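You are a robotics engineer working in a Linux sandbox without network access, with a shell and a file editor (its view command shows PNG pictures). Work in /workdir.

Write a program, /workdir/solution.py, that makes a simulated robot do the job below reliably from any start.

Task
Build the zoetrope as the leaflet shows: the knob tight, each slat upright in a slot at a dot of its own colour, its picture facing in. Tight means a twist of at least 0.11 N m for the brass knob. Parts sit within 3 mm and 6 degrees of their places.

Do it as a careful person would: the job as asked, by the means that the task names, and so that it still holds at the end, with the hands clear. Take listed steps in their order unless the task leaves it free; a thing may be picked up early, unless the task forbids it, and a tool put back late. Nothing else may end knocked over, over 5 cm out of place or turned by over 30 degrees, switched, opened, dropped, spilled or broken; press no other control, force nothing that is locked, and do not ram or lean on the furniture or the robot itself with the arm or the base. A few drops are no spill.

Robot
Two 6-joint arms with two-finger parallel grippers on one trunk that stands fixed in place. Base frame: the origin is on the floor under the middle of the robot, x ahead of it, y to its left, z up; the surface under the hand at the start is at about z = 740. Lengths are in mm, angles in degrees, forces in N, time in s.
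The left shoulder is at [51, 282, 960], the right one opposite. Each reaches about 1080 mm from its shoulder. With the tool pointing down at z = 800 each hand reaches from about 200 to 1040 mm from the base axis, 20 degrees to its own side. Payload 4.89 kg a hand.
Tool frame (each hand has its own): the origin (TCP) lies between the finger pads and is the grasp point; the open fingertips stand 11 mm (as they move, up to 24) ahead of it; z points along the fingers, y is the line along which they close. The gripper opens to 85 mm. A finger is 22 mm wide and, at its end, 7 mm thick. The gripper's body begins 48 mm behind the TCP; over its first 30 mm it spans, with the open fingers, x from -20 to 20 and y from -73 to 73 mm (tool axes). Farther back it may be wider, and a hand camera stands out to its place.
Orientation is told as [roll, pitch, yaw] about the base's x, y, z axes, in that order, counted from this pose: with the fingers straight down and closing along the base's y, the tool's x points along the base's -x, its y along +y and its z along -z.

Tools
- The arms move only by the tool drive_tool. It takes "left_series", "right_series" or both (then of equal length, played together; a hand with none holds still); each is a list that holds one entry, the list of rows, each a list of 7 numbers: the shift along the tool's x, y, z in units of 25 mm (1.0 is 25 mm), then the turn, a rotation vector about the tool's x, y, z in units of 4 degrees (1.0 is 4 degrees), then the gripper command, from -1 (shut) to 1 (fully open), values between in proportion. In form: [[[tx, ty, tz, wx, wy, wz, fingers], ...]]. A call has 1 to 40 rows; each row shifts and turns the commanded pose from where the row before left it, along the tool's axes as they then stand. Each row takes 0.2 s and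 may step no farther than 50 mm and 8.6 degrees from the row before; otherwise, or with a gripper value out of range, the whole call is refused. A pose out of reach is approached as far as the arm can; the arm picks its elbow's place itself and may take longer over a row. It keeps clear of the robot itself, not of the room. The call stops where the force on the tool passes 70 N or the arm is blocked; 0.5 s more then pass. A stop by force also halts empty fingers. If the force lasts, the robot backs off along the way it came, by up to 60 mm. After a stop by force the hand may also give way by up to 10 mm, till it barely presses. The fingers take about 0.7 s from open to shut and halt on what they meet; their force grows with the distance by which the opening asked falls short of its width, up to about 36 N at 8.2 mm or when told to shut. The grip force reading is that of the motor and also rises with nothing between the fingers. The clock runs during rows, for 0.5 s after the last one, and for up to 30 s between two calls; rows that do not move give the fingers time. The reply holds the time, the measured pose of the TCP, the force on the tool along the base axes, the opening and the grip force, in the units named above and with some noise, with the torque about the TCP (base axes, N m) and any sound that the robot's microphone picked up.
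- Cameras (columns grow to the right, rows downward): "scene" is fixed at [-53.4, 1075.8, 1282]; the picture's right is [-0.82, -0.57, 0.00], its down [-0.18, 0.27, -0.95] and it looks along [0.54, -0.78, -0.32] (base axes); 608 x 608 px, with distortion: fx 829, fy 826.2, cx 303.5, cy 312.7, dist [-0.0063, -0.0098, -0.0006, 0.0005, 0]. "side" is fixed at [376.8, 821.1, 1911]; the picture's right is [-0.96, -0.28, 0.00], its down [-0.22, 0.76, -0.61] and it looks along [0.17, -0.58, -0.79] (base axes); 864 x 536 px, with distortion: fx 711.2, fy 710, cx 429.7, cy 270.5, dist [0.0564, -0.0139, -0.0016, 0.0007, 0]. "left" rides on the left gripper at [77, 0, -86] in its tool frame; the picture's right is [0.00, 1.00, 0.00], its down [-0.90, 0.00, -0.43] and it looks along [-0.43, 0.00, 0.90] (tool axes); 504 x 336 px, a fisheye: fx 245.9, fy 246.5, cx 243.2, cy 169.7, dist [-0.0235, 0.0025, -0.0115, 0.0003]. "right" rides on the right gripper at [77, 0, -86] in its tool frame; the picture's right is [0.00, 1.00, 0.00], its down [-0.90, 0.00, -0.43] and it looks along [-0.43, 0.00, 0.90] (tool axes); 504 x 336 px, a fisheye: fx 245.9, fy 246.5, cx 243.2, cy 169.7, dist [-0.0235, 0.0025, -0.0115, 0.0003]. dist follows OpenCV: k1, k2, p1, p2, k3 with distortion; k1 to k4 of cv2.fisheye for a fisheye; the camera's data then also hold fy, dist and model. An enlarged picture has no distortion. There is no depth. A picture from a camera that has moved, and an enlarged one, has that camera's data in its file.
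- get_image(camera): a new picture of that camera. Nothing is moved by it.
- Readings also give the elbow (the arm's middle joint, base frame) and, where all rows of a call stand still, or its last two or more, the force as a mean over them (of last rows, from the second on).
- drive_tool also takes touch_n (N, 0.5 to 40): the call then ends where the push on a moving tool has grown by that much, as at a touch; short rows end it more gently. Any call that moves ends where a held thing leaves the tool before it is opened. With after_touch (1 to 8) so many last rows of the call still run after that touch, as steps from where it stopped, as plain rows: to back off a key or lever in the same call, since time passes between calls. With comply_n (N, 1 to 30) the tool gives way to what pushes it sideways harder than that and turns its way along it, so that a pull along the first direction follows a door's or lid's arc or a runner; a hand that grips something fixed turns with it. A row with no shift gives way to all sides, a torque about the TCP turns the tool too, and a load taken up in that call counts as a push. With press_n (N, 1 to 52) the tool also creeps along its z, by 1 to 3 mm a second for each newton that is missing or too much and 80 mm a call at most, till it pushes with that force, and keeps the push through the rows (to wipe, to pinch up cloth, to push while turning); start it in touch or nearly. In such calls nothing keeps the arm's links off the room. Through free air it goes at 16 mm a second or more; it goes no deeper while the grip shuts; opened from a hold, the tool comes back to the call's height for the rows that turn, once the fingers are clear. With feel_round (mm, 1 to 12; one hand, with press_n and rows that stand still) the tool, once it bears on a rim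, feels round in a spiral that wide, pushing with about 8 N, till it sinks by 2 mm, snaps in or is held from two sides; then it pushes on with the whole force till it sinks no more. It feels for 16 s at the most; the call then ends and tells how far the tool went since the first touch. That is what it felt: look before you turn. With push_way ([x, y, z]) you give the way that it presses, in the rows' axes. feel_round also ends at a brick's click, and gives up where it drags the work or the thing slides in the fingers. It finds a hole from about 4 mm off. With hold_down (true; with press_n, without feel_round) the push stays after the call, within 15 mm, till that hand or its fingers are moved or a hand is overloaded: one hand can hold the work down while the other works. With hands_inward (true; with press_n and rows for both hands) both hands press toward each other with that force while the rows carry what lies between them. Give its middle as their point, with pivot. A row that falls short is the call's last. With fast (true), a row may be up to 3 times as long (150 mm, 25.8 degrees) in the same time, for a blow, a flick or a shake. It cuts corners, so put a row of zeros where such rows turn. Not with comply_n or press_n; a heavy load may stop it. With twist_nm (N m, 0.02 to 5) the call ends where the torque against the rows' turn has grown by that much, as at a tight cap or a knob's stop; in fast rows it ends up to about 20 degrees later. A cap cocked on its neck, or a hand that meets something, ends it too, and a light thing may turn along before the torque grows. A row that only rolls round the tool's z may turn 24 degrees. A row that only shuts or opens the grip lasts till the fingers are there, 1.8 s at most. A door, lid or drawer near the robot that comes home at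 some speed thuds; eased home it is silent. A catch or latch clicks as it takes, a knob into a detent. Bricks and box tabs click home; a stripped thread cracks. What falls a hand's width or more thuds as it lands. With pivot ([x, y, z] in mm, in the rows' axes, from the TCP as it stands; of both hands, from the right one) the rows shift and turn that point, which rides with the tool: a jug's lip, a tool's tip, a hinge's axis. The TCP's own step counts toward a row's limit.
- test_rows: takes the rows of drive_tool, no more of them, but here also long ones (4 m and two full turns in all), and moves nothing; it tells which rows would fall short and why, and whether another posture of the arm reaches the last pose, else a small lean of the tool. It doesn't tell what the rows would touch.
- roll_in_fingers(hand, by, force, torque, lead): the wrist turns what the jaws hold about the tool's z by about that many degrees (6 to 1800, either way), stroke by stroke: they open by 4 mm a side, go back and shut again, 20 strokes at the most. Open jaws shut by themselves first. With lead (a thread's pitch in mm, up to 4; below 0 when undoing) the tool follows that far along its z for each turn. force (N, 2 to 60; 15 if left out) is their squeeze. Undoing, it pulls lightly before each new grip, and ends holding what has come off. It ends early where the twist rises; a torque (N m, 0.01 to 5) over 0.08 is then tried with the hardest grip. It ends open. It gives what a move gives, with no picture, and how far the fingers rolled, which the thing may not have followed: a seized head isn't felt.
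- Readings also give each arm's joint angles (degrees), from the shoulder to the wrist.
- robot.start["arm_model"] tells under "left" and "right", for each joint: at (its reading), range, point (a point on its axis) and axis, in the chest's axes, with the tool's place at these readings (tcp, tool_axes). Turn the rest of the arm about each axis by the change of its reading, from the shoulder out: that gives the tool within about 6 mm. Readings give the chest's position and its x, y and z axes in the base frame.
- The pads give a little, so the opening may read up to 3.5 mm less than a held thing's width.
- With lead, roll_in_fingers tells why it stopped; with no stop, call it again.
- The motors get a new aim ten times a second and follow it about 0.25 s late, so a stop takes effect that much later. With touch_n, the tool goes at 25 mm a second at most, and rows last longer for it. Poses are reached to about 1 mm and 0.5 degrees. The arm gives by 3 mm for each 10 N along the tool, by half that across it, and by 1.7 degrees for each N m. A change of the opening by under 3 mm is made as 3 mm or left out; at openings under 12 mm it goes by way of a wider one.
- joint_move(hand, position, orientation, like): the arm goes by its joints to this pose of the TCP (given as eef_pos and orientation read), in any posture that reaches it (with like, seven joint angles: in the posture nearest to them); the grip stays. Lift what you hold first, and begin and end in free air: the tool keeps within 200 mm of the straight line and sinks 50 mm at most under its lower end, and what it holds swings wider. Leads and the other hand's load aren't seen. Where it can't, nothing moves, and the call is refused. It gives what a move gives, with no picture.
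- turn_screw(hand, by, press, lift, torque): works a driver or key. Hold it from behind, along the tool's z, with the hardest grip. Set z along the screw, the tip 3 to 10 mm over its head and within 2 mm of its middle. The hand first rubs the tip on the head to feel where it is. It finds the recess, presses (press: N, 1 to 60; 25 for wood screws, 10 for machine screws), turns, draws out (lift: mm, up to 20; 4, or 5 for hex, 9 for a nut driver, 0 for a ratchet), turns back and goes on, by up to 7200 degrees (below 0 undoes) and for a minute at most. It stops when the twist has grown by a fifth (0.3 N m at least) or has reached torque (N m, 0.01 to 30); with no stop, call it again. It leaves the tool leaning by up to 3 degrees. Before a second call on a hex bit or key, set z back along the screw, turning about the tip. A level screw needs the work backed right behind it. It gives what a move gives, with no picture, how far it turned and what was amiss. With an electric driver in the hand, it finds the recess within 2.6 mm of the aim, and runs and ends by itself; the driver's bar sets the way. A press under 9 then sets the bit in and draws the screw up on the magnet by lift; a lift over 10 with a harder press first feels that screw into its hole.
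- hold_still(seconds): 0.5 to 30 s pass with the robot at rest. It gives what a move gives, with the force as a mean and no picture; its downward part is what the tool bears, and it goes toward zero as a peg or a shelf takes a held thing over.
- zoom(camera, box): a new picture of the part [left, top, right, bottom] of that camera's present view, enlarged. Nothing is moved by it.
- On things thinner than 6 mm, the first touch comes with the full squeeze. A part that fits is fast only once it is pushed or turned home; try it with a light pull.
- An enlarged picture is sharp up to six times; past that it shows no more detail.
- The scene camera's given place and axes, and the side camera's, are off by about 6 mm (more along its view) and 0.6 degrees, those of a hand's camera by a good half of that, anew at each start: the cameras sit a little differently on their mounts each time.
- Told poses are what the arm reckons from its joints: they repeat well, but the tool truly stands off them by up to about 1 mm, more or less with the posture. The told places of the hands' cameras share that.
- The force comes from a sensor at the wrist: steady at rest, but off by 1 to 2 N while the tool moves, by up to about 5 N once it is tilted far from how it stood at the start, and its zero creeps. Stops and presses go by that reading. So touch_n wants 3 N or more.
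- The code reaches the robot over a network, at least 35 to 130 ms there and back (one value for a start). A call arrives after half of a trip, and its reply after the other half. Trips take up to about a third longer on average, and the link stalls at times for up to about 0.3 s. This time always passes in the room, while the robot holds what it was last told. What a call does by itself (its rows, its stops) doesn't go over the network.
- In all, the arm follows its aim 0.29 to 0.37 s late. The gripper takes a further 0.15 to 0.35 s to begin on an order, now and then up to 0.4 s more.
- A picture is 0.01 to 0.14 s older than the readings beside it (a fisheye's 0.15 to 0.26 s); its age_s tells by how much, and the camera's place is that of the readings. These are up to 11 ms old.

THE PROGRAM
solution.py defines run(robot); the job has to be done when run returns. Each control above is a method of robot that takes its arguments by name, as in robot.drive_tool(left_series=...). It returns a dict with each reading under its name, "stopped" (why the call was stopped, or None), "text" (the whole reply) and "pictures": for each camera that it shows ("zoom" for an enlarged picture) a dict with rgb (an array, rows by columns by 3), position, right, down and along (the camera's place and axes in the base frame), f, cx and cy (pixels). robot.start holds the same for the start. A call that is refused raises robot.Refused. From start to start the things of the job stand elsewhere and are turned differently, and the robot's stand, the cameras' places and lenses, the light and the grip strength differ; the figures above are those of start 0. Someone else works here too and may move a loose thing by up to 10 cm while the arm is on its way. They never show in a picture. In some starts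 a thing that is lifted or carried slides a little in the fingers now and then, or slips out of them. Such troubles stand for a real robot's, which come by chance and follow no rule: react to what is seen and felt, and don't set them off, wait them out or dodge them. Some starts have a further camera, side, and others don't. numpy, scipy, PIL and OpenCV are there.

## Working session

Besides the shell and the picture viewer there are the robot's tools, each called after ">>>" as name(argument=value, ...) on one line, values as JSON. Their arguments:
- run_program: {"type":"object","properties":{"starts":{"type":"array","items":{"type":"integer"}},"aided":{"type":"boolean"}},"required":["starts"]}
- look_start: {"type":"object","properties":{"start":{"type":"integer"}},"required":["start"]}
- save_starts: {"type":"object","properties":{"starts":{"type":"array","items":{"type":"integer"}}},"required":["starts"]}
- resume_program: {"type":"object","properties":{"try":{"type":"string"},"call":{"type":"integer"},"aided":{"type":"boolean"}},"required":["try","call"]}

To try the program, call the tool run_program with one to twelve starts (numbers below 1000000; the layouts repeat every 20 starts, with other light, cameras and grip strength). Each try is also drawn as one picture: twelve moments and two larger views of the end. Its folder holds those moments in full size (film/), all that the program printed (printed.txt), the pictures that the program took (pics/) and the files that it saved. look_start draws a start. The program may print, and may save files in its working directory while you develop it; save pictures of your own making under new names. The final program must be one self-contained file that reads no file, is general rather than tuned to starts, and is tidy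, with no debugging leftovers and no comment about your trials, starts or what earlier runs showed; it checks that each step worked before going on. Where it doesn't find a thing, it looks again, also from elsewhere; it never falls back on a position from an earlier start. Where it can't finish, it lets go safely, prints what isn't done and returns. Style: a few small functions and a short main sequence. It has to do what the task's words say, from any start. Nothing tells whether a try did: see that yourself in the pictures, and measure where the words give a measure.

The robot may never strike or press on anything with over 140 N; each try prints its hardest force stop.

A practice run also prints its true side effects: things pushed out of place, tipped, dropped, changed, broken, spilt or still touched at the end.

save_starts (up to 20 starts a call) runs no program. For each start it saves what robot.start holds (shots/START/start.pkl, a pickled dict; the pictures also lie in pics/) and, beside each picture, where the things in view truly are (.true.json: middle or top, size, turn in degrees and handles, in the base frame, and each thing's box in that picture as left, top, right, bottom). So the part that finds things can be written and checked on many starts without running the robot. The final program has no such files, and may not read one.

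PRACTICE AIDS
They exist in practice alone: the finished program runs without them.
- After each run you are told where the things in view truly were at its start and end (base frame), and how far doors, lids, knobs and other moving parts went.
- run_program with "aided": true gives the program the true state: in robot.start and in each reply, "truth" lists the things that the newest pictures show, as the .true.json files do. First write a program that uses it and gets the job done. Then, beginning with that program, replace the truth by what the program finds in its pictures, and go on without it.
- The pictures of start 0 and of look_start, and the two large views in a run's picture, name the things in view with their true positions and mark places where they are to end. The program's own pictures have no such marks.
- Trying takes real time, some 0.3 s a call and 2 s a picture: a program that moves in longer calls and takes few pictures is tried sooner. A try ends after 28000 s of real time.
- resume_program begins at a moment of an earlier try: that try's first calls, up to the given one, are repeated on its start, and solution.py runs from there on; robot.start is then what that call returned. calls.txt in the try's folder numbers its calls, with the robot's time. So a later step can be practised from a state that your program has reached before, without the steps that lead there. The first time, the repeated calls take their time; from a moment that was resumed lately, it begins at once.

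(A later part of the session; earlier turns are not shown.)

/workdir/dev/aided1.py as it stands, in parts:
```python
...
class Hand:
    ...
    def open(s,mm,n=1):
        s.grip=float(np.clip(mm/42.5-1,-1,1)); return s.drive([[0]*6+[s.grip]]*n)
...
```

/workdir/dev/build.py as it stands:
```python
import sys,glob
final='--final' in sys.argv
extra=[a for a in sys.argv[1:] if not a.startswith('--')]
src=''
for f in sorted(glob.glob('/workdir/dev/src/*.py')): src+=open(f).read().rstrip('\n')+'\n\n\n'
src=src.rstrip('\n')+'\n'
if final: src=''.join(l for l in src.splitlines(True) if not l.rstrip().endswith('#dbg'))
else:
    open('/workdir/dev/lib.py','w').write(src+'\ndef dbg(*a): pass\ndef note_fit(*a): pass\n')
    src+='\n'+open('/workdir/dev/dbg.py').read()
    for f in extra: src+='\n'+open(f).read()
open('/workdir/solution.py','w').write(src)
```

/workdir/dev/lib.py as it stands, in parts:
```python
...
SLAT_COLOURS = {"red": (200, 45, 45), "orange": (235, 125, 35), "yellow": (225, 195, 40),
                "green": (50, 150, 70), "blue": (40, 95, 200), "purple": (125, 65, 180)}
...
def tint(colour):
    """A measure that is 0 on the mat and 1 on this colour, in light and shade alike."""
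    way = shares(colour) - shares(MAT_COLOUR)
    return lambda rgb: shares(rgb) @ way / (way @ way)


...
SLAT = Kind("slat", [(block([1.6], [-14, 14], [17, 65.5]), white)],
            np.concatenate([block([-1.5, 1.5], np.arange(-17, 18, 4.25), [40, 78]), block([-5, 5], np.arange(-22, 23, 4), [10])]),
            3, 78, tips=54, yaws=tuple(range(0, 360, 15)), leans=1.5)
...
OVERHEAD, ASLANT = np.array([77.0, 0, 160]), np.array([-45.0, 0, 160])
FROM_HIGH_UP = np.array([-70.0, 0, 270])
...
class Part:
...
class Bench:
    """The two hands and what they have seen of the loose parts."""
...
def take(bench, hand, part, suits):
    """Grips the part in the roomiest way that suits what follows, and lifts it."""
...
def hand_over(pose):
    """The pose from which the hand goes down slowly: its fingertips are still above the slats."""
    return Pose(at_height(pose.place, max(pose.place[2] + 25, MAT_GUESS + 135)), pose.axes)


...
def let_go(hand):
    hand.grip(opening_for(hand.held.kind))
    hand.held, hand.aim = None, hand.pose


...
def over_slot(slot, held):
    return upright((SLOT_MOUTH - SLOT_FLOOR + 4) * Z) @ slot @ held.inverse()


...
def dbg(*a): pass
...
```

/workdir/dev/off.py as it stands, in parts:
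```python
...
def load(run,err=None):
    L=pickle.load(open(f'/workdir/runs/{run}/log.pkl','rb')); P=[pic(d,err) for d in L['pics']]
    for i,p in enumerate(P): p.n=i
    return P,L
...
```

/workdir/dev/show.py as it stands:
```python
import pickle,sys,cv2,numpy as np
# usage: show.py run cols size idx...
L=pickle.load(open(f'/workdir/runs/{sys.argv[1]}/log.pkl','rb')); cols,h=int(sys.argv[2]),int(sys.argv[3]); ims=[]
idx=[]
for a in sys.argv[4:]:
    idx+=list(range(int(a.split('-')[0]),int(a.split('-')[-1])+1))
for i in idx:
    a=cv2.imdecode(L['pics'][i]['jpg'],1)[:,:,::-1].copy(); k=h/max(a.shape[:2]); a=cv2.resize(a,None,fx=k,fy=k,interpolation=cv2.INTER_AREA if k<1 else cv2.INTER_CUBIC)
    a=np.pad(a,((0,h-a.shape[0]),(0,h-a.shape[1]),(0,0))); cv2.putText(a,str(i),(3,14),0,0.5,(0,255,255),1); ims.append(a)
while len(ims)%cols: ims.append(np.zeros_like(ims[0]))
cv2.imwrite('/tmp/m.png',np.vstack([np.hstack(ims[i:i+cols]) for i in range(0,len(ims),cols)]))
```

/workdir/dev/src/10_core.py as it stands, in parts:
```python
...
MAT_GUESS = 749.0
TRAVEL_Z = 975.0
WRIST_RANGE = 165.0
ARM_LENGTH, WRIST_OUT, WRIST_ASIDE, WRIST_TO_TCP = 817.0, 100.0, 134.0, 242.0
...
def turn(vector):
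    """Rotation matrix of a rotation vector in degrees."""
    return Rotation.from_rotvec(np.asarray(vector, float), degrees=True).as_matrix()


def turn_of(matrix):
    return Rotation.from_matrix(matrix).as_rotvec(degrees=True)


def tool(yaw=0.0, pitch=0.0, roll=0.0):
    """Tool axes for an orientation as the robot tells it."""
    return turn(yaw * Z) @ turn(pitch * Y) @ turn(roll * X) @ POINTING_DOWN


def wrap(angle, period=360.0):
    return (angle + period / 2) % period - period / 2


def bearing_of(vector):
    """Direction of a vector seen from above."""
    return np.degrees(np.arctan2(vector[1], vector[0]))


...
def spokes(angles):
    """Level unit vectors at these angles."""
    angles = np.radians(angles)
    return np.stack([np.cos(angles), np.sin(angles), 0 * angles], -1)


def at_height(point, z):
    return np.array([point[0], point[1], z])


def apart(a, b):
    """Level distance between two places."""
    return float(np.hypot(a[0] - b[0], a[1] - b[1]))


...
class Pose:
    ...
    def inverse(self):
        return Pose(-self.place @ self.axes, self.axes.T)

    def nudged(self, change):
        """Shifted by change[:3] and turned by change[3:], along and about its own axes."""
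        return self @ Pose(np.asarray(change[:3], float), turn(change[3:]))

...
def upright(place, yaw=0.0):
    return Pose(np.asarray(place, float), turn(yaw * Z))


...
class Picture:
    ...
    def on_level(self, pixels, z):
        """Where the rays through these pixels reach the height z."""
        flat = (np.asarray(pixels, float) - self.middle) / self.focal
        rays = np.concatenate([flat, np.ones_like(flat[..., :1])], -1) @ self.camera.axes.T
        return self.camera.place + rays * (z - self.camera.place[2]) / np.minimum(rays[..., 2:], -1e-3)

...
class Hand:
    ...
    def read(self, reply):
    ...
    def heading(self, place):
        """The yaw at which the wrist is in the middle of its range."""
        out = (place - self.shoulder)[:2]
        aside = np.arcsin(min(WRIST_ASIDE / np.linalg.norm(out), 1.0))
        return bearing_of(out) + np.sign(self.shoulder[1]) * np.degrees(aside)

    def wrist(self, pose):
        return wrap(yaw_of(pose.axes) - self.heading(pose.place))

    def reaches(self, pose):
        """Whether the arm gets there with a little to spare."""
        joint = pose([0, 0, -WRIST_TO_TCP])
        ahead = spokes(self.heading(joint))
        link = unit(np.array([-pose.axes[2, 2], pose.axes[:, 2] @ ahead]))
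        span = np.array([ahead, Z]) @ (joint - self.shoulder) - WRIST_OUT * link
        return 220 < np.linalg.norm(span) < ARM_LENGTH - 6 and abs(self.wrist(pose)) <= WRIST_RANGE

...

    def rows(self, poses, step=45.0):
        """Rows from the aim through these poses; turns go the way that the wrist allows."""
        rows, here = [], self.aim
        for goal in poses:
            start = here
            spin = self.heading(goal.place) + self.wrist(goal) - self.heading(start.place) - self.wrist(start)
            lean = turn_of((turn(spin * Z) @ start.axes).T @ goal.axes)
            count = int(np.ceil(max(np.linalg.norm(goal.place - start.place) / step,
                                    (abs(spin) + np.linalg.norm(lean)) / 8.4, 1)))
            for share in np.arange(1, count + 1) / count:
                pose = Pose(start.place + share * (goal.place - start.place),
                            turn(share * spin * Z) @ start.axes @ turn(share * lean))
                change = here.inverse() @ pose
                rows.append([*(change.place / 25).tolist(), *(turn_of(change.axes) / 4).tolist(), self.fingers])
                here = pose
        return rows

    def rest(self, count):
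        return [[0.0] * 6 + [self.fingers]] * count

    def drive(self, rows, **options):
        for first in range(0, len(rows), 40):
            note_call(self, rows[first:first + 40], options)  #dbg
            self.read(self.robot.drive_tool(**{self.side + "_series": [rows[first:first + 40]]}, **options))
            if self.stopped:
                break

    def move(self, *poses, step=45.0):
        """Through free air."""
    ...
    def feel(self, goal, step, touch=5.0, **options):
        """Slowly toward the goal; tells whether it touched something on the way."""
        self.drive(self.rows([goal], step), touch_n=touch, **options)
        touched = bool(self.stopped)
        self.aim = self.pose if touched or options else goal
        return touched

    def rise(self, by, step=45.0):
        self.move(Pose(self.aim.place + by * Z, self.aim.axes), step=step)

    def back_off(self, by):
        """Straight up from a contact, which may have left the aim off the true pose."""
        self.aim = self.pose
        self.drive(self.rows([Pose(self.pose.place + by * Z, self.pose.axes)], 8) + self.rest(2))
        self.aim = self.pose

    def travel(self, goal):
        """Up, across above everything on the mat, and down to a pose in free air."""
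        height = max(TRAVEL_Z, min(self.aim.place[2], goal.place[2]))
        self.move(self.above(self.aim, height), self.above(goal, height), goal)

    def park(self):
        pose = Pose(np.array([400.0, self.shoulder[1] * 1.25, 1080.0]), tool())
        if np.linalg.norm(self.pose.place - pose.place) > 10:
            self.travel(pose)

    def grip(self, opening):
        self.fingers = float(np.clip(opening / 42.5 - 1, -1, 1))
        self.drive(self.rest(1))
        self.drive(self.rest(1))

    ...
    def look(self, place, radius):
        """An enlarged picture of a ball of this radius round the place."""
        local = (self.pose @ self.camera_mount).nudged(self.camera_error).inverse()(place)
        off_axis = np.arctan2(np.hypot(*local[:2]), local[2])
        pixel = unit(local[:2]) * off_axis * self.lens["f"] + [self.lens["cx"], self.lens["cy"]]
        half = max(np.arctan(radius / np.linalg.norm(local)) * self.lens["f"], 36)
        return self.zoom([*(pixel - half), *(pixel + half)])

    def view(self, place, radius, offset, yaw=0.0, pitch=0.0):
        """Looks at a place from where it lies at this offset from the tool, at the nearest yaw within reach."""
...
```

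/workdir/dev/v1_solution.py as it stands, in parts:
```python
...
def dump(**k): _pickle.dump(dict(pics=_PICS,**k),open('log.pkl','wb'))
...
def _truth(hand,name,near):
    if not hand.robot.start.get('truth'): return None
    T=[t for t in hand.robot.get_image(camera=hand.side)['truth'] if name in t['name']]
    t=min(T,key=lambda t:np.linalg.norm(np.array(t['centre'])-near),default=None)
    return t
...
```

```bash
cd /workdir && ls shots | tr '\n' ' '; python - <<'E'
import json,glob,pickle,numpy as np
for d in sorted(glob.glob('shots/*'),key=lambda s:int(s.split('/')[1])):
    f=glob.glob(d+'/pics/*scene.true.json') or glob.glob(d+'/**/*.true.json',recursive=True)
    T=json.load(open(f[0])); T=T if isinstance(T,list) else T.get('things',T)
    s=pickle.load(open(d+'/start.pkl','rb'))
    z={t['name']:t.get('centre',t.get('top')) for t in T}
    print(d.split('/')[1],[(k,v[2]) for k,v in z.items() if 'red' in k or 'washer' in k], s['chest position'], np.round(s['chest axes'][0],3))
E
tail -n 12 runs/017_start32/debug.txt | cut -c1-250
```

```text
0 1 10 11 12 13 14 15 16 17 18 19 2 3 4 5 6 7 8 9 0 [('thick nylon washer', 760.0), ('red slat', 788.0)] [0.0, 0.0, 960.0] [1. 0. 0.]
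1 [('thick nylon washer', 760.0), ('red slat', 788.0)] [-0.1, 0.0, 959.9] [1. 0. 0.]
2 [('thick nylon washer', 760.0), ('red slat', 788.0)] [-0.1, 0.1, 959.9] [1. 0. 0.]
3 [('thick nylon washer', 760.0), ('red slat', 788.0)] [0.1, 0.0, 960.1] [1. 0. 0.]
4 [('thick nylon washer', 760.0), ('red slat', 788.0)] [0.1, 0.0, 959.9] [1. 0. 0.]
5 [('thick nylon washer', 760.0), ('red slat', 788.0)] [-0.1, -0.2, 960.2] [1. 0. 0.]
6 [('thick nylon washer', 760.0), ('red slat', 788.0)] [-0.0, 0.1, 960.3] [1. 0. 0.]
7 [('thick nylon washer', 760.0), ('red slat', 788.0)] [0.1, 0.2, 960.0] [1. 0. 0.]
8 [('thick nylon washer', 760.0), ('red slat', 788.0)] [0.2, -0.0, 959.9] [1. 0. 0.]
9 [('thick nylon washer', 760.0), ('red slat', 788.0)] [-0.0, -0.0, 959.9] [1. 0. 0.]
10 [('thick nylon washer', 760.0), ('red slat', 788.0)] [0.1, 0.1, 960.0] [1. 0. 0.]
11 [('thick nylon washer', 760.0), ('red slat', 788.0)] [-0.2, -0.1, 960.1] [1. 0. 0.]
12 [('thick nylon washer', 760.0), ('red slat', 788.0)] [0.2, 0.2, 959.9] [1. 0. 0.]
13 [('thick nylon washer', 760.0), ('red slat', 788.0)] [0.1, -0.1, 960.1] [1. 0. 0.]
14 [('thick nylon washer', 760.0), ('red slat', 788.0)] [-0.2, 0.1, 960.0] [1. 0. 0.]
15 [('thick nylon washer', 760.0), ('red slat', 788.0)] [0.1, 0.1, 960.0] [1. 0. 0.]
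16 [('thick nylon washer', 760.0), ('red slat', 788.0)] [0.1, -0.0, 960.1] [1. 0. 0.]
17 [('thick nylon washer', 760.0), ('red slat', 788.0)] [0.1, 0.0, 959.9] [1. 0. 0.]
18 [('thick nylon washer', 760.0), ('red slat', 788.0)] [-0.0, 0.1, 959.9] [1. 0. 0.]
19 [('thick nylon washer', 760.0), ('red slat', 788.0)] [-0.0, 0.0, 960.0] [1. 0. 0.]
646.9    pic 115 look<view<measure<get_bearings<insist
654.5    . r 33 rows  [934.1, -323.0, 934.5] [0.0, 0.1, -80.1] gap 85.1 F [-0.2, -0.1, -0.2] T [-0.01, -0.03, 0.02]  
654.5    pic 116 look<view<measure<get_bearings<insist
657.2    . r 9 rows  [888.7, -317.1, 1064.3] [0.0, 0.1, -114.8] gap 85.1 F [-0.5, -0.4, -0.1] T [0.04, -0.07, -0.01]  
657.2    pic 117 look<view<measure<get_bearings<insist
662.7    . r 22 rows  [907.6, -247.4, 951.5] [0.4, -29.7, -0.2] gap 85.1 F [-0.2, 0.0, 0.5] T [0.0, 0.02, 0.03]  
662.7    pic 118 look<view<measure<get_bearings<insist
668.7    . r 25 rows  [881.0, -177.9, 947.4] [0.2, 25.0, 120.0] gap 85.1 F [-0.4, -0.1, 0.1] T [0.0, -0.09, 0.04]  
668.7    pic 119 look<view<measure<get_bearings<insist
671.1    . r 24 rows  [893.3, -218.2, 974.3] [-0.3, 18.0, 82.9] gap 85.1 F [-0.3, 0.6, -0.4] T [-0.15, -0.06, 0.01]  
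671.1 TROUBLE get_bearings the right hand did not get to [ 932. -323.  936.]
675.7    . r 18 rows  [400.2, -525.2, 1080.7] [0.2, 0.4, 0.0] gap 85.1 F [-0.4, 0.5, -0.2] T [-0.07, -0.06, 0.02]  
```

```bash
cd /workdir
python - <<'E'
import json,glob,pickle,numpy as np
f=glob.glob('shots/0/**/*side.true.json',recursive=True) or glob.glob('shots/0/**/*.true.json',recursive=True)
T=json.load(open(f[0])); T=T if isinstance(T,list) else T.get('things',T)
for t in T: print({k:v for k,v in t.items() if k!='box'})
E
cat dev/t_mech.py | head -40; ls runs/017_start38 runs/017_start38/film | head -40; cat runs/017_start38/printed.txt | head
```

```text
{'name': 'brass collar', 'centre': [506.0, 126.0, 758.0], 'size': [20.0, 19.0, 18.0], 'yaw': 78.0, 'tilt': 0, 'foot_top_z': [749.0, 767.0]}
{'name': 'ball bearing', 'centre': [525.0, 250.0, 760.0], 'size': [30.0, 30.0, 9.0], 'yaw': -90.0, 'tilt': 0, 'foot_top_z': [756.0, 765.0]}
{'name': 'ball bearing', 'centre': [525.0, 312.0, 760.0], 'size': [30.0, 30.0, 9.0], 'yaw': -90.0, 'tilt': 0, 'foot_top_z': [756.0, 765.0]}
{'name': 'thick nylon washer', 'centre': [525.0, 372.0, 760.0], 'size': [24.0, 23.0, 9.0], 'yaw': -90.0, 'tilt': 0, 'foot_top_z': [756.0, 765.0]}
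{'name': 'black drum disc', 'centre': [695.0, -251.0, 772.0], 'size': [182.0, 182.0, 30.0], 'yaw': 38.0, 'tilt': 0, 'foot_top_z': [757.0, 787.0]}
{'name': 'red slat', 'centre': [755.0, 261.0, 788.0], 'size': [34.0, 3.0, 78.0], 'yaw': -90.0, 'tilt': 0, 'foot_top_z': [749.0, 827.0]}
{'name': 'orange slat', 'centre': [525.0, -112.0, 788.0], 'size': [34.0, 3.0, 78.0], 'yaw': -90.0, 'tilt': 0, 'foot_top_z': [749.0, 827.0]}
{'name': 'yellow slat', 'centre': [665.0, 327.0, 788.0], 'size': [34.0, 3.0, 78.0], 'yaw': -90.0, 'tilt': 0, 'foot_top_z': [749.0, 827.0]}
{'name': 'green slat', 'centre': [525.0, -310.0, 788.0], 'size': [34.0, 3.0, 78.0], 'yaw': -90.0, 'tilt': 0, 'foot_top_z': [749.0, 827.0]}
{'name': 'blue slat', 'centre': [755.0, 393.0, 788.0], 'size': [34.0, 3.0, 78.0], 'yaw': -90.0, 'tilt': 0, 'foot_top_z': [749.0, 827.0]}
{'name': 'purple slat', 'centre': [665.0, 195.0, 788.0], 'size': [34.0, 3.0, 78.0], 'yaw': -90.0, 'tilt': 0, 'foot_top_z': [749.0, 827.0]}
{'name': 'red slat', 'centre': [525.0, -178.0, 788.0], 'size': [34.0, 3.0, 78.0], 'yaw': -90.0, 'tilt': 0, 'foot_top_z': [749.0, 827.0]}
{'name': 'orange slat', 'centre': [665.0, 393.0, 788.0], 'size': [34.0, 3.0, 78.0], 'yaw': -90.0, 'tilt': 0, 'foot_top_z': [749.0, 827.0]}
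{'name': 'yellow slat', 'centre': [755.0, 327.0, 788.0], 'size': [34.0, 3.0, 78.0], 'yaw': -90.0, 'tilt': 0, 'foot_top_z': [749.0, 827.0]}
{'name': 'green slat', 'centre': [665.0, 261.0, 788.0], 'size': [34.0, 3.0, 78.0], 'yaw': -90.0, 'tilt': 0, 'foot_top_z': [749.0, 827.0]}
{'name': 'blue slat', 'centre': [755.0, 195.0, 788.0], 'size': [34.0, 3.0, 78.0], 'yaw': -90.0, 'tilt': 0, 'foot_top_z': [749.0, 827.0]}
HUES=dict(red=0,orange=28,yellow=55,green=125,blue=215,purple=275)
def tip(g): return np.interp(g,[0,20,30,42,55,85],[24,24,23.4,22,20,11])
def things(robot,cam):
    return robot.get_image(camera=cam)['truth']
def tell(robot,h,name,near,tag=''):
    T=[t for t in _TRUTH[0] or [] if name in t['name']]
    if not T: dbg('TRUTH',tag,name,'not listed'); return
    t=min(T,key=lambda t:np.linalg.norm(np.array(t['centre'])-near))
    dbg('TRUTH',tag,t['name'],t['centre'],'yaw',t['yaw'],'tilt',t['tilt'],t['foot_top_z'],'in hand',h.pose.inverse()(t['centre']),'hand yaw',round(yaw_of(h.pose.axes))); return t
def over(h,p,yaw=0,dist=110,pitch=0):
    G=[Pose(np.array(p)-tool(yaw+d,pitch)@np.array([77,0,dist]),tool(yaw+d,pitch)) for d in(0,45,-45,90,-90,135,-135,180)]
    h.travel(next(filter(h.reaches,G)))
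def down(h,dz,step=4,**k):
    g=Pose(h.aim.place-[0,0,dz],h.aim.axes); h.drive(h.rows([g],step),**k)
    h.aim=h.pose if h.stopped else g
    if 'comply_n' in k: h.aim=h.pose
def up(h,dz,step=45): h.move(Pose(h.aim.place+[0,0,dz],h.aim.axes),step=step)
def pick(robot,h,name,top,width,depth,yaw,opening,rad):
  for attempt in range(3):
    def fresh(tag,top):
        t=tell(robot,h,name,top,tag)
        return at_height(t['centre'],top[2]) if t and apart(t['centre'],top)<(15 if width==3 or 'bear' in name else 150) else top
    over(h,top,yaw); h.look(top,rad if not attempt else 130); top=fresh('overhead',top)
    h.grip(opening); z=top[2]-depth+tip(width)
    h.travel(Pose(at_height(top,z+depth+6),tool(yaw))); h.look(top,rad)
    if apart(fresh('pregrasp',top),top)>3: dbg('MOVED'); top=fresh('',top); continue
    down(h,depth+6,touch_n=6); h.grip(0); h.drive(h.rest(2))
    h.look(top,rad); tell(robot,h,name,top,'gripped')
    if abs(h.gap-width)>2.5: dbg('MISSED',h.gap); h.grip(opening); continue
    held=h.pose.inverse()(top)
    up(h,18,5); h.move(h.above(h.aim,975)); h.look(h.pose(held),rad); tell(robot,h,name,h.pose(held),'lifted')
    return z,held
  raise Trouble('pick')
def thread(robot,h,name,S,below,held,opening,rad,force=5):
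    h.travel(Pose(S+[0,0,below+6],tool())); h.look(h.pose(held),rad); tell(robot,h,name,h.pose(held),'above')
    down(h,83,touch_n=force,comply_n=2); dbg('  underside',h.pose.place[2]-below)
    h.drive(h.rest(3)); h.look(h.pose(held),rad)
    h.grip(opening); h.drive(h.rest(2)); h.aim=Pose(h.pose.place,tool())
def push(robot,h,name,S,top,gap):
    h.move(Pose(at_height(S,top+tip(gap)+5),tool())); h.grip(gap); h.drive(h.rest(2))
runs/017_start38:
calls.txt
debug.txt
film
film.png
log.pkl
pics
printed.txt
solution.py

runs/017_start38/film:
00_0s.png
01_37s.png
02_89s.png
03_138s.png
04_198s.png
05_278s.png
06_353s.png
07_489s.png
08_734s.png
09_960s.png
10_1066s.png
11_1218s.png
Not done: the green slat did not go into its slot
```

View /workdir/start0/pics/000_side.png

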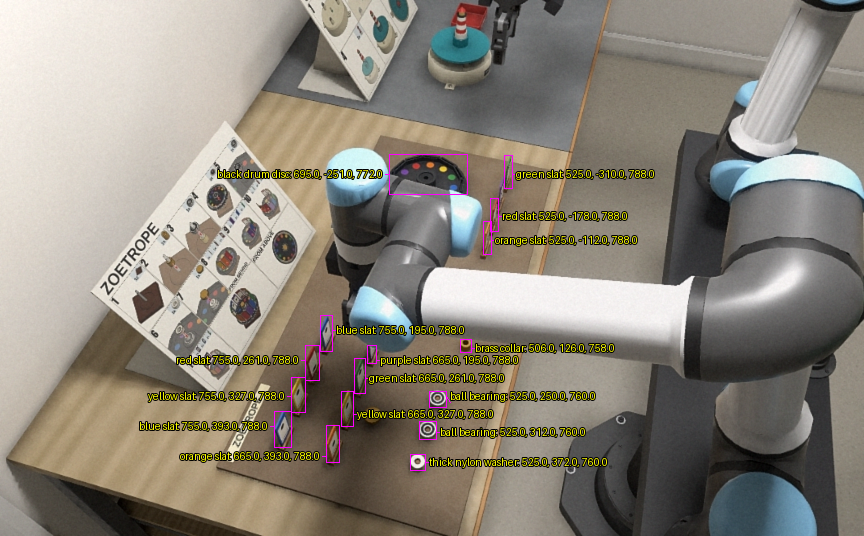

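```bash
cd /workdir && python - <<'E'
import re
p='dev/src/10_core.py'; s=open(p).read()
old=s[s.index("    def rows(self, poses, step=45.0):"):s.index("    def rest(self, count):")]
new='''    def drawn_in(self, pose):
        """The pose moved toward the shoulder until it is within reach."""
        inward = -spokes(bearing_of(pose.place - self.shoulder))
        return next(filter(self.reaches, (Pose(pose.place + by * inward, pose.axes) for by in range(0, 200, 2))), pose)

    def rows(self, poses, step=STRIDE):
        """Rows from the aim through these poses; turns go the way that the wrist allows."""
        rows, here = [], self.aim
        for goal in poses:
            start = here
            spin = self.heading(goal.place) + self.wrist(goal) - self.heading(start.place) - self.wrist(start)
            lean = turn_of((turn(spin * Z) @ start.axes).T @ goal.axes)
            slant = max(np.hypot(*start.axes[:2, 2]), np.hypot(*goal.axes[:2, 2]))
            sweep = WRIST_TO_TCP * np.radians(np.linalg.norm(lean) + abs(spin) * slant)
            count = int(np.ceil(max((np.linalg.norm(goal.place - start.place) + sweep) / step,
                                    (abs(spin) + np.linalg.norm(lean)) / 8.4, 1)))
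            for share in np.arange(1, count + 1) / count:
                pose = Pose(start.place + share * (goal.place - start.place),
                            turn(share * spin * Z) @ start.axes @ turn(share * lean))
                if share < 1 and sweep > STRIDE:
                    pose = self.drawn_in(pose)
                change = here.inverse() @ pose
                rows.append([*(change.place / 25).tolist(), *(turn_of(change.axes) / 4).tolist(), self.fingers])
                here = pose
        return rows

'''
s=s.replace(old,new).replace("step=45.0","step=STRIDE").replace("TRAVEL_Z = 975.0\n","TRAVEL_Z, STRIDE = 975.0, 45.0\n")
open(p,'w').write(s)
E
cat > dev/t_drop.py <<'E'
def _t(hand,name,near):
    t=_truth(hand,name,np.array(near,float)); dbg('TRUTH',t and {k:v for k,v in t.items() if k!='box'}); return t
def run(robot):
    b=Bench(robot); R,L=b.right,b.left
    try:
        for t in robot.start['truth']:
            if 'slat' in t['name']: b.parts.append(Part(SLAT,upright(at_height(t['centre'],749),180),t['name'].split()[0]))
        L.park()
        part=min(b.parts,key=lambda p:apart(p.pose.place,(525,-310)))
        take(b,R,part,lambda held:True)
        def foot():
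            p=R.pose@R.held.pose
            R.look(p([0,0,39]),50); R.look(p([0,0,0]),22)
        foot()
        slot=upright(np.array([695,-251,762.])+78*spokes(38+120),38+120+180)
        R.travel(Pose(over_slot(slot,R.held.pose).place+10*Z,over_slot(slot,R.held.pose).axes)); foot()
        R.travel(Pose(np.array([640,-420,975.]),tool(60)))
        let_go(R); R.drive(R.rest(8)); dbg('sound',R.text[-300:])
        R.view(np.array([640,-420,750.]),110,FROM_HIGH_UP)
        t=_t(R,'green slat',(640,-420,750))
        c=np.array(t['centre']); R.view(c,55,OVERHEAD); R.view(c,55,ASLANT,60)
        p=R.view(c,55,OVERHEAD)
        # direction of the long side from the picture
        g=tint(SLAT_COLOURS['green'])(p.rgb)>0.5
        w=p.on_level(np.argwhere(g)[:,::-1],752); w=w[np.linalg.norm(w-c,axis=1)<48][:,:2].astype(np.float32)
        (cx,cy),(a,bb),ang=cv2.minAreaRect(w); ang=wrap(ang if a>bb else ang+90,180); dbg('rect',cx,cy,a,bb,ang)
        R.grip(43); axes=tool(ang); G=Pose(np.array([cx,cy,749+22.]),axes)
        R.travel(hand_over(G)); R.feel(Pose(G.place+15*Z,axes),5); R.feel(Pose(G.place-3*Z,axes),1,4)
        dbg('touch',R.pose.place)
        R.drive(R.rest(2)); R.back_off(1.0); R.grip(30); R.look(c,55); dbg('gap',R.gap)
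        R.rise(18,step=5); R.rise(150); R.look(R.pose([0,0,22]),55); _t(R,'green slat',R.pose.place)
        A=Pose(np.array([480,-22,960.]),tool(90,-90))
        for nm,P in (('A',A),('A2',A.nudged([0,0,0,0,0,180])),('B',Pose(A.place,tool(0,-90))),('C',Pose(A.place,tool(45,-90))),('D',Pose(A.place,tool(45,-90)).nudged([0,0,0,0,0,180]))):
            dbg(nm,P.axes[:,2],P.axes[:,0],R.reaches(P),R.wrist(P))
        R.travel(Pose(np.array([480,-100,1000.]),tool(45)))
        D=Pose(np.array([520,-20,960.]),tool(45,-90)); R.move(D); dbg('joints',R.text)
        _t(R,'green slat',R.pose.place)
        for ang in (90,180):
            rows=[[0,0,0,0,0,2.0,R.fingers]]*(ang//8)
            dbg('test',ang,robot.test_rows(right_series=[rows])['text'][-400:])
            dbg('test',-ang,robot.test_rows(right_series=[[[0,0,0,0,0,-2.0,R.fingers]]*(ang//8)])['text'][-400:])
        mid=R.pose([0,0,21.5]); n=R.pose.axes[:,2]
        L.grip(16)
        for yaw in (30,-30): L.view(mid,55,ASLANT,bearing_of(-n)+yaw)
        G=Pose(mid+39*Z,tool(bearing_of(n)+90 if abs(L.wrist(Pose(mid,tool(bearing_of(n)+90))))<abs(L.wrist(Pose(mid,tool(bearing_of(n)-90)))) else bearing_of(n)-90))
        L.travel(Pose(G.place+60*Z,G.axes)); L.feel(G,4); dbg('L',L.text); L.look(mid,55)
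        L.grip(0); dbg('gaps',L.gap,L.force,L.torque)
        R.grip(55); R.move(R.aim.nudged([0,0,-60,0,0,0]),step=10); L.look(mid,55)
        t=_t(L,'green slat',mid); dbg('in hand',L.pose.inverse()(t['centre']))
    finally: dump(truth=robot.start.get("truth"))
E
python dev/build.py dev/t_drop.py && python -c "import solution" && rm -f debug.txt
```

```text
(no output)
```

>>> run_program(starts=[0], aided=true)

```text
start 0: the program ran to its end; ended at 106 s after 67 calls; force stops 0; side effects: none; picture: runs/018_start0/film.png
truly, at the start (base frame, mm): brass collar middle [506.0, 126.0, 758.0], turned 78.0 degrees; ball bearing middle [525.0, 250.0, 760.0], turned -90.0 degrees; ball bearing middle [525.0, 312.0, 760.0], turned -90.0 degrees; thick nylon washer middle [525.0, 372.0, 760.0], turned -90.0 degrees; black drum disc middle [695.0, -251.0, 772.0], turned 38.0 degrees; red slat middle [755.0, 261.0, 788.0], turned -90.0 degrees; orange slat middle [525.0, -112.0, 788.0], turned -90.0 degrees; yellow slat middle [665.0, 327.0, 788.0], turned -90.0 degrees; green slat middle [525.0, -310.0, 788.0], turned -90.0 degrees; blue slat middle [755.0, 393.0, 788.0], turned -90.0 degrees; purple slat middle [665.0, 195.0, 788.0], turned -90.0 degrees; red slat middle [525.0, -178.0, 788.0], turned -90.0 degrees; orange slat middle [665.0, 393.0, 788.0], turned -90.0 degrees; yellow slat middle [755.0, 327.0, 788.0], turned -90.0 degrees; green slat middle [665.0, 261.0, 788.0], turned -90.0 degrees; blue slat middle [755.0, 195.0, 788.0], turned -90.0 degrees
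truly, at the end (base frame, mm): brass collar middle [506.0, 126.0, 758.0], turned 78.0 degrees; ball bearing middle [525.0, 250.0, 760.0], turned -90.0 degrees; ball bearing middle [525.0, 312.0, 760.0], turned -90.0 degrees; thick nylon washer middle [525.0, 372.0, 760.0], turned -90.0 degrees; black drum disc middle [695.0, -251.0, 772.0], turned 38.0 degrees; red slat middle [755.0, 261.0, 788.0], turned -90.0 degrees; orange slat middle [525.0, -112.0, 788.0], turned -90.0 degrees; yellow slat middle [665.0, 327.0, 788.0], turned -90.0 degrees; green slat middle [676.0, -441.0, 741.0], turned 60.0 degrees; blue slat middle [755.0, 393.0, 788.0], turned -90.0 degrees; purple slat middle [665.0, 195.0, 788.0], turned -90.0 degrees; red slat middle [525.0, -178.0, 788.0], turned -90.0 degrees; orange slat middle [665.0, 393.0, 788.0], turned -90.0 degrees; yellow slat middle [755.0, 327.0, 788.0], turned -90.0 degrees; green slat middle [665.0, 261.0, 788.0], turned -90.0 degrees; blue slat middle [755.0, 195.0, 788.0], turned -90.0 degrees
```

```bash
cd /workdir && grep -v '   pic' runs/018_start0/debug.txt | sed -n '12,200p' | cut -c1-230; python dev/show.py 018_start0 4 400 0-15 2>&1 | tail -1
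```

```text
21.2    . r 5 rows  [524.6, -309.8, 974.2] [-0.1, 0.1, -89.9] gap 2.9 F [-0.1, -0.1, -0.2] T [0.02, 0.0, 0.0]  
21.2 HELD lifted green slat off [-0.2   0.53  0.1 ] tilt 0 gap 2.9
27.4    . r 25 rows  [622.2, -221.7, 862.8] [-0.3, 0.0, 68.1] gap 2.9 F [0.4, 0.3, -0.1] T [-0.03, 0.06, 0.02]  
30.6    . r 11 rows  [639.4, -419.9, 973.9] [-0.2, 0.0, 60.0] gap 2.9 F [0.4, 0.3, 0.2] T [-0.04, 0.06, 0.02]  
31.9    . r 1 rows  [639.4, -419.9, 973.9] [-0.2, 0.0, 60.0] gap 16.1 F [0.0, 0.2, 0.0] T [-0.02, 0.01, 0.01]  heard: thud
32.9    . r 1 rows  [639.4, -419.9, 973.9] [-0.2, 0.0, 60.0] gap 16.1 F [0.2, 0.5, 0.2] T [-0.06, 0.04, 0.01]  
35.2    . r 8 rows  [639.4, -419.9, 973.9] [-0.2, 0.0, 60.0] gap 16.1 F [0.3, 0.2, 0.2] T [-0.02, 0.05, 0.01]  
35.2 sound er_gap: 16.1
right_grasp_force: 0.0
right_joint angles: [-13.3, 14.1, 0.0, 99.4, 113.7, 90.1, -73.3]
right_elbow: [163.0, -437.1, 1372.0]
right joints allow a turn about the tool's z of: [240.0, -100.0]
chest position: [0.0, 0.0, 960.0]
chest axes: [[1.0, 0.0, 0.0], [0.0, 1.0, 0.0], [0.0, 0.0, 1.0]]
38.3    . r 12 rows  [570.6, -419.7, 1019.9] [0.0, -0.1, 0.2] gap 16.1 F [0.3, -0.1, -0.3] T [0.02, 0.06, 0.0]  
38.3 TRUTH {'name': 'green slat', 'centre': [676.0, -441.0, 741.0], 'size': [34.0, 3.0, 78.0], 'yaw': 60.0, 'tilt': 90, 'foot_top_z': [740.0, 743.0]}
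41.4    . r 10 rows  [753.0, -440.6, 900.3] [0.0, -0.1, 0.3] gap 16.1 F [0.0, 0.2, 0.0] T [-0.03, 0.0, 0.01]  
45.0    . r 14 rows  [653.5, -479.3, 901.0] [0.2, 0.0, 60.0] gap 16.1 F [0.2, 0.2, -0.2] T [-0.03, 0.04, 0.01]  
48.7    . r 14 rows  [753.2, -440.7, 900.4] [0.2, 0.2, 0.2] gap 16.1 F [0.5, 0.2, 0.0] T [-0.04, 0.08, 0.01]  
48.7 rect 691.98 -453.47 32.32 43.46 -27.04
50.4    . r 1 rows  [753.2, -440.7, 900.5] [0.2, 0.2, 0.2] gap 42.9 F [0.3, 0.3, -0.1] T [-0.05, 0.06, 0.0]  
51.3    . r 1 rows  [753.2, -440.7, 900.5] [0.2, 0.2, 0.2] gap 42.9 F [0.5, 0.0, 0.0] T [-0.01, 0.09, 0.01]  
54.2    . r 11 rows  [692.1, -453.2, 883.5] [0.0, 0.0, -27.0] gap 42.9 F [0.2, 0.1, -0.2] T [-0.02, 0.05, 0.02]  
59.0    . r 20 rows {'touch_n': 5.0} [692.0, -453.0, 786.3] [0.0, 0.0, -27.0] gap 42.9 F [0.0, 0.1, -0.1] T [-0.02, 0.03, 0.01]  
63.3    . r 18 rows {'touch_n': 4} [692.5, -453.2, 768.2] [0.0, 0.0, -27.0] gap 42.9 F [0.2, 0.3, -0.1] T [-0.05, 0.04, 0.0]  
63.3 touch [ 692.5 -453.2  768.2]
64.4    . r 2 rows  [692.5, -453.2, 768.3] [0.0, 0.0, -27.0] gap 42.9 F [0.2, 0.3, -0.1] T [-0.05, 0.03, 0.01]  
65.7    . r 3 rows  [692.4, -453.2, 768.2] [0.0, 0.0, -27.0] gap 42.9 F [0.1, 0.4, 0.1] T [-0.06, 0.01, 0.01]  
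67.1    . r 1 rows  [692.4, -453.4, 769.4] [0.0, 0.0, -27.0] gap 29.9 F [0.3, 0.4, 0.1] T [-0.04, 0.04, 0.01]  
68.0    . r 1 rows  [692.4, -453.4, 769.4] [0.0, 0.0, -27.0] gap 29.9 F [0.4, 0.7, 0.0] T [-0.1, 0.06, 0.01]  
68.0 gap 29.9
70.1    . r 6 rows  [692.2, -453.3, 787.1] [0.0, 0.0, -27.0] gap 29.9 F [0.1, 0.3, -0.1] T [-0.05, 0.03, 0.0]  
72.0    . r 6 rows  [692.2, -453.2, 936.9] [0.0, 0.0, -27.0] gap 29.9 F [0.0, -0.1, -0.3] T [0.01, 0.01, -0.01]  
72.0 TRUTH {'name': 'green slat', 'centre': [676.0, -441.0, 741.0], 'size': [34.0, 3.0, 78.0], 'yaw': 60.0, 'tilt': 90, 'foot_top_z': [740.0, 743.0]}
72.0 A [ 0.  1. -0.] [-0. -0. -1.] True 59.93
72.0 A2 [ 0.  1. -0.] [-0.  0.  1.] True -120.07
72.0 B [ 1.  0. -0.] [-0.  0. -1.] True -30.07
72.0 C [ 0.71  0.71 -0.  ] [-0. -0. -1.] True 14.93
72.0 D [ 0.71  0.71 -0.  ] [0. 0. 1.] False -165.07
75.8    . r 14 rows  [480.2, -100.5, 1001.5] [0.2, 0.2, 44.9] gap 29.9 F [0.0, -0.1, -0.3] T [0.01, 0.01, 0.0]  
79.1    . r 13 rows  [519.4, -20.0, 961.8] [34.2, -89.8, 11.0] gap 29.9 F [0.0, 2.7, 2.0] T [-0.31, 0.17, -0.39]  
79.1 joints time: 79.1
left_eef_pos: [399.8, 525.0, 1079.4]
left_orientation: [0.0, 0.0, 0.0]
left_force: [-0.3, -0.1, 0.5]
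left_mean force: [-0.02, -0.05, 0.34]
left_wrist_torque: [0.02, -0.05, -0.02]
left_finger_gap: 85.1
left_grasp_force: 0.0
left_joint angles: [-39.3, -22.3, 0.0, 116.9, 94.6, 90.0, -39.3]
left_elbow: [-60.0, 313.0, 1353.0]
right_eef_pos: [519.4, -20.0, 961.8]
right_orientation: [34.2, -89.8, 11.0]
right_force: [0.0, 2.7, 2.0]
right_mean force: [-0.15, 2.65, 2.74]
right_wrist_torque: [-0.31, 0.17, -0.39]
right_finger_gap: 29.9
right_grasp_force: 0.1
right_joint angles: [16.9, 46.4, 0.0, 128.5, 264.8, 61.7, 0.0]
right_elbow: [352.9, -324.1, 1253.0]
right joints allow a turn about the tool's z of: [170.0, -170.0]
chest position: [0.1, 0.0, 960.0]
chest axes: [[1.0, 0.0, 0.0], [0.0, 1.0, 0.0], [0.0, 0.0, 1.0]]
79.1 TRUTH {'name': 'green slat', 'centre': [665.0, 261.0, 788.0], 'size': [34.0, 3.0, 78.0], 'yaw': -90.0, 'tilt': 0, 'foot_top_z': [749.0, 827.0]}
79.1 test 90 every row is in reach
79.1 test -90 every row is in reach
79.1 test 180 every row is in reach
79.1 test -180 every row is in reach
81.5    . l 1 rows  [399.8, 525.0, 1079.5] [0.0, 0.0, 0.0] gap 16.1 F [0.1, 0.0, 0.3] T [0.0, 0.01, -0.03]  
82.4    . l 1 rows  [399.8, 525.0, 1079.5] [0.0, 0.0, 0.0] gap 16.1 F [0.2, 0.3, 0.6] T [-0.05, 0.03, -0.03]  
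86.5    . l 17 rows  [545.6, 38.2, 1120.7] [0.0, -0.3, -104.8] gap 16.1 F [0.3, 0.0, -0.5] T [-0.03, 0.05, -0.03]  
89.8    . l 12 rows  [577.5, 6.9, 1121.0] [-0.2, 0.0, -165.0] gap 16.1 F [0.0, 0.2, -0.2] T [-0.05, 0.03, 0.02]  
94.5    . l 19 rows  [534.2, -4.7, 1059.4] [-0.1, 0.1, -45.0] gap 16.1 F [-0.3, -0.4, -0.1] T [0.05, 0.01, 0.0]  
98.4    . l 16 rows {'touch_n': 5.0} [534.6, -5.2, 998.4] [-0.1, 0.1, -45.1] gap 16.1 F [0.0, 0.0, 0.4] T [-0.03, 0.03, 0.0]  
98.4 L time: 98.4
left_eef_pos: [534.6, -5.2, 998.4]
left_orientation: [-0.1, 0.1, -45.1]
left_force: [0.0, 0.0, 0.4]
left_wrist_torque: [-0.03, 0.03, 0.0]
left_finger_gap: 16.1
left_grasp_force: 0.0
left_joint angles: [29.7, 20.5, 0.0, 86.9, 107.4, 89.9, -15.4]
left_elbow: [186.0, 340.0, 1358.0]
right_eef_pos: [519.4, -20.0, 961.8]
right_orientation: [34.4, -89.8, 10.8]
right_force: [0.2, 2.6, 2.1]
right_wrist_torque: [-0.32, 0.18, -0.34]
right_finger_gap: 29.9
right_grasp_force: 0.1
right_joint angles: [16.9, 46.4, 0.0, 128.5, 264.7, 61.7, 0.0]
right_elbow: [351.9, -324.0, 1253.1]
left joints allow a turn about the tool's z of: [160.0, -190.0]
chest position: [0.0, 0.0, 960.0]
chest axes: [[1.0, 0.0, 0.0], [0.0, 1.0, 0.0], [0.0, 0.0, 1.0]]
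99.9    . l 1 rows  [534.5, -5.2, 998.4] [-0.1, 0.1, -45.1] gap 0.0 F [0.1, -0.3, 0.3] T [0.02, 0.04, 0.0]  
100.8    . l 1 rows  [534.5, -5.2, 998.4] [-0.1, 0.1, -45.0] gap 0.0 F [-0.2, 0.2, 0.3] T [-0.05, 0.01, -0.01]  
100.8 gaps 0.0 [-0.2  0.2  0.3] [-0.05  0.01 -0.01]
102.4    . r 1 rows  [519.4, -20.0, 961.8] [34.3, -89.8, 10.9] gap 54.8 F [0.6, 2.8, 2.0] T [-0.31, 0.16, -0.33]  
103.3    . r 1 rows  [519.4, -20.0, 961.8] [34.2, -89.8, 11.0] gap 54.8 F [0.3, 2.7, 2.1] T [-0.31, 0.18, -0.35]  
105.4    . r 9 rows  [482.2, -58.2, 962.8] [33.5, -89.9, 11.7] gap 54.8 F [0.5, 2.9, 2.2] T [-0.32, 0.19, -0.36]  
105.4 TRUTH {'name': 'green slat', 'centre': [665.0, 261.0, 788.0], 'size': [34.0, 3.0, 78.0], 'yaw': -90.0, 'tilt': 0, 'foot_top_z': [749.0, 827.0]}
105.4 in hand [ 95.59 280.88 210.08]
IndexError: list index out of range
```

```bash
cd /workdir && python dev/show.py 018_start0 4 400 0-13 2>&1 | tail -1
```

```text
(no output)
```

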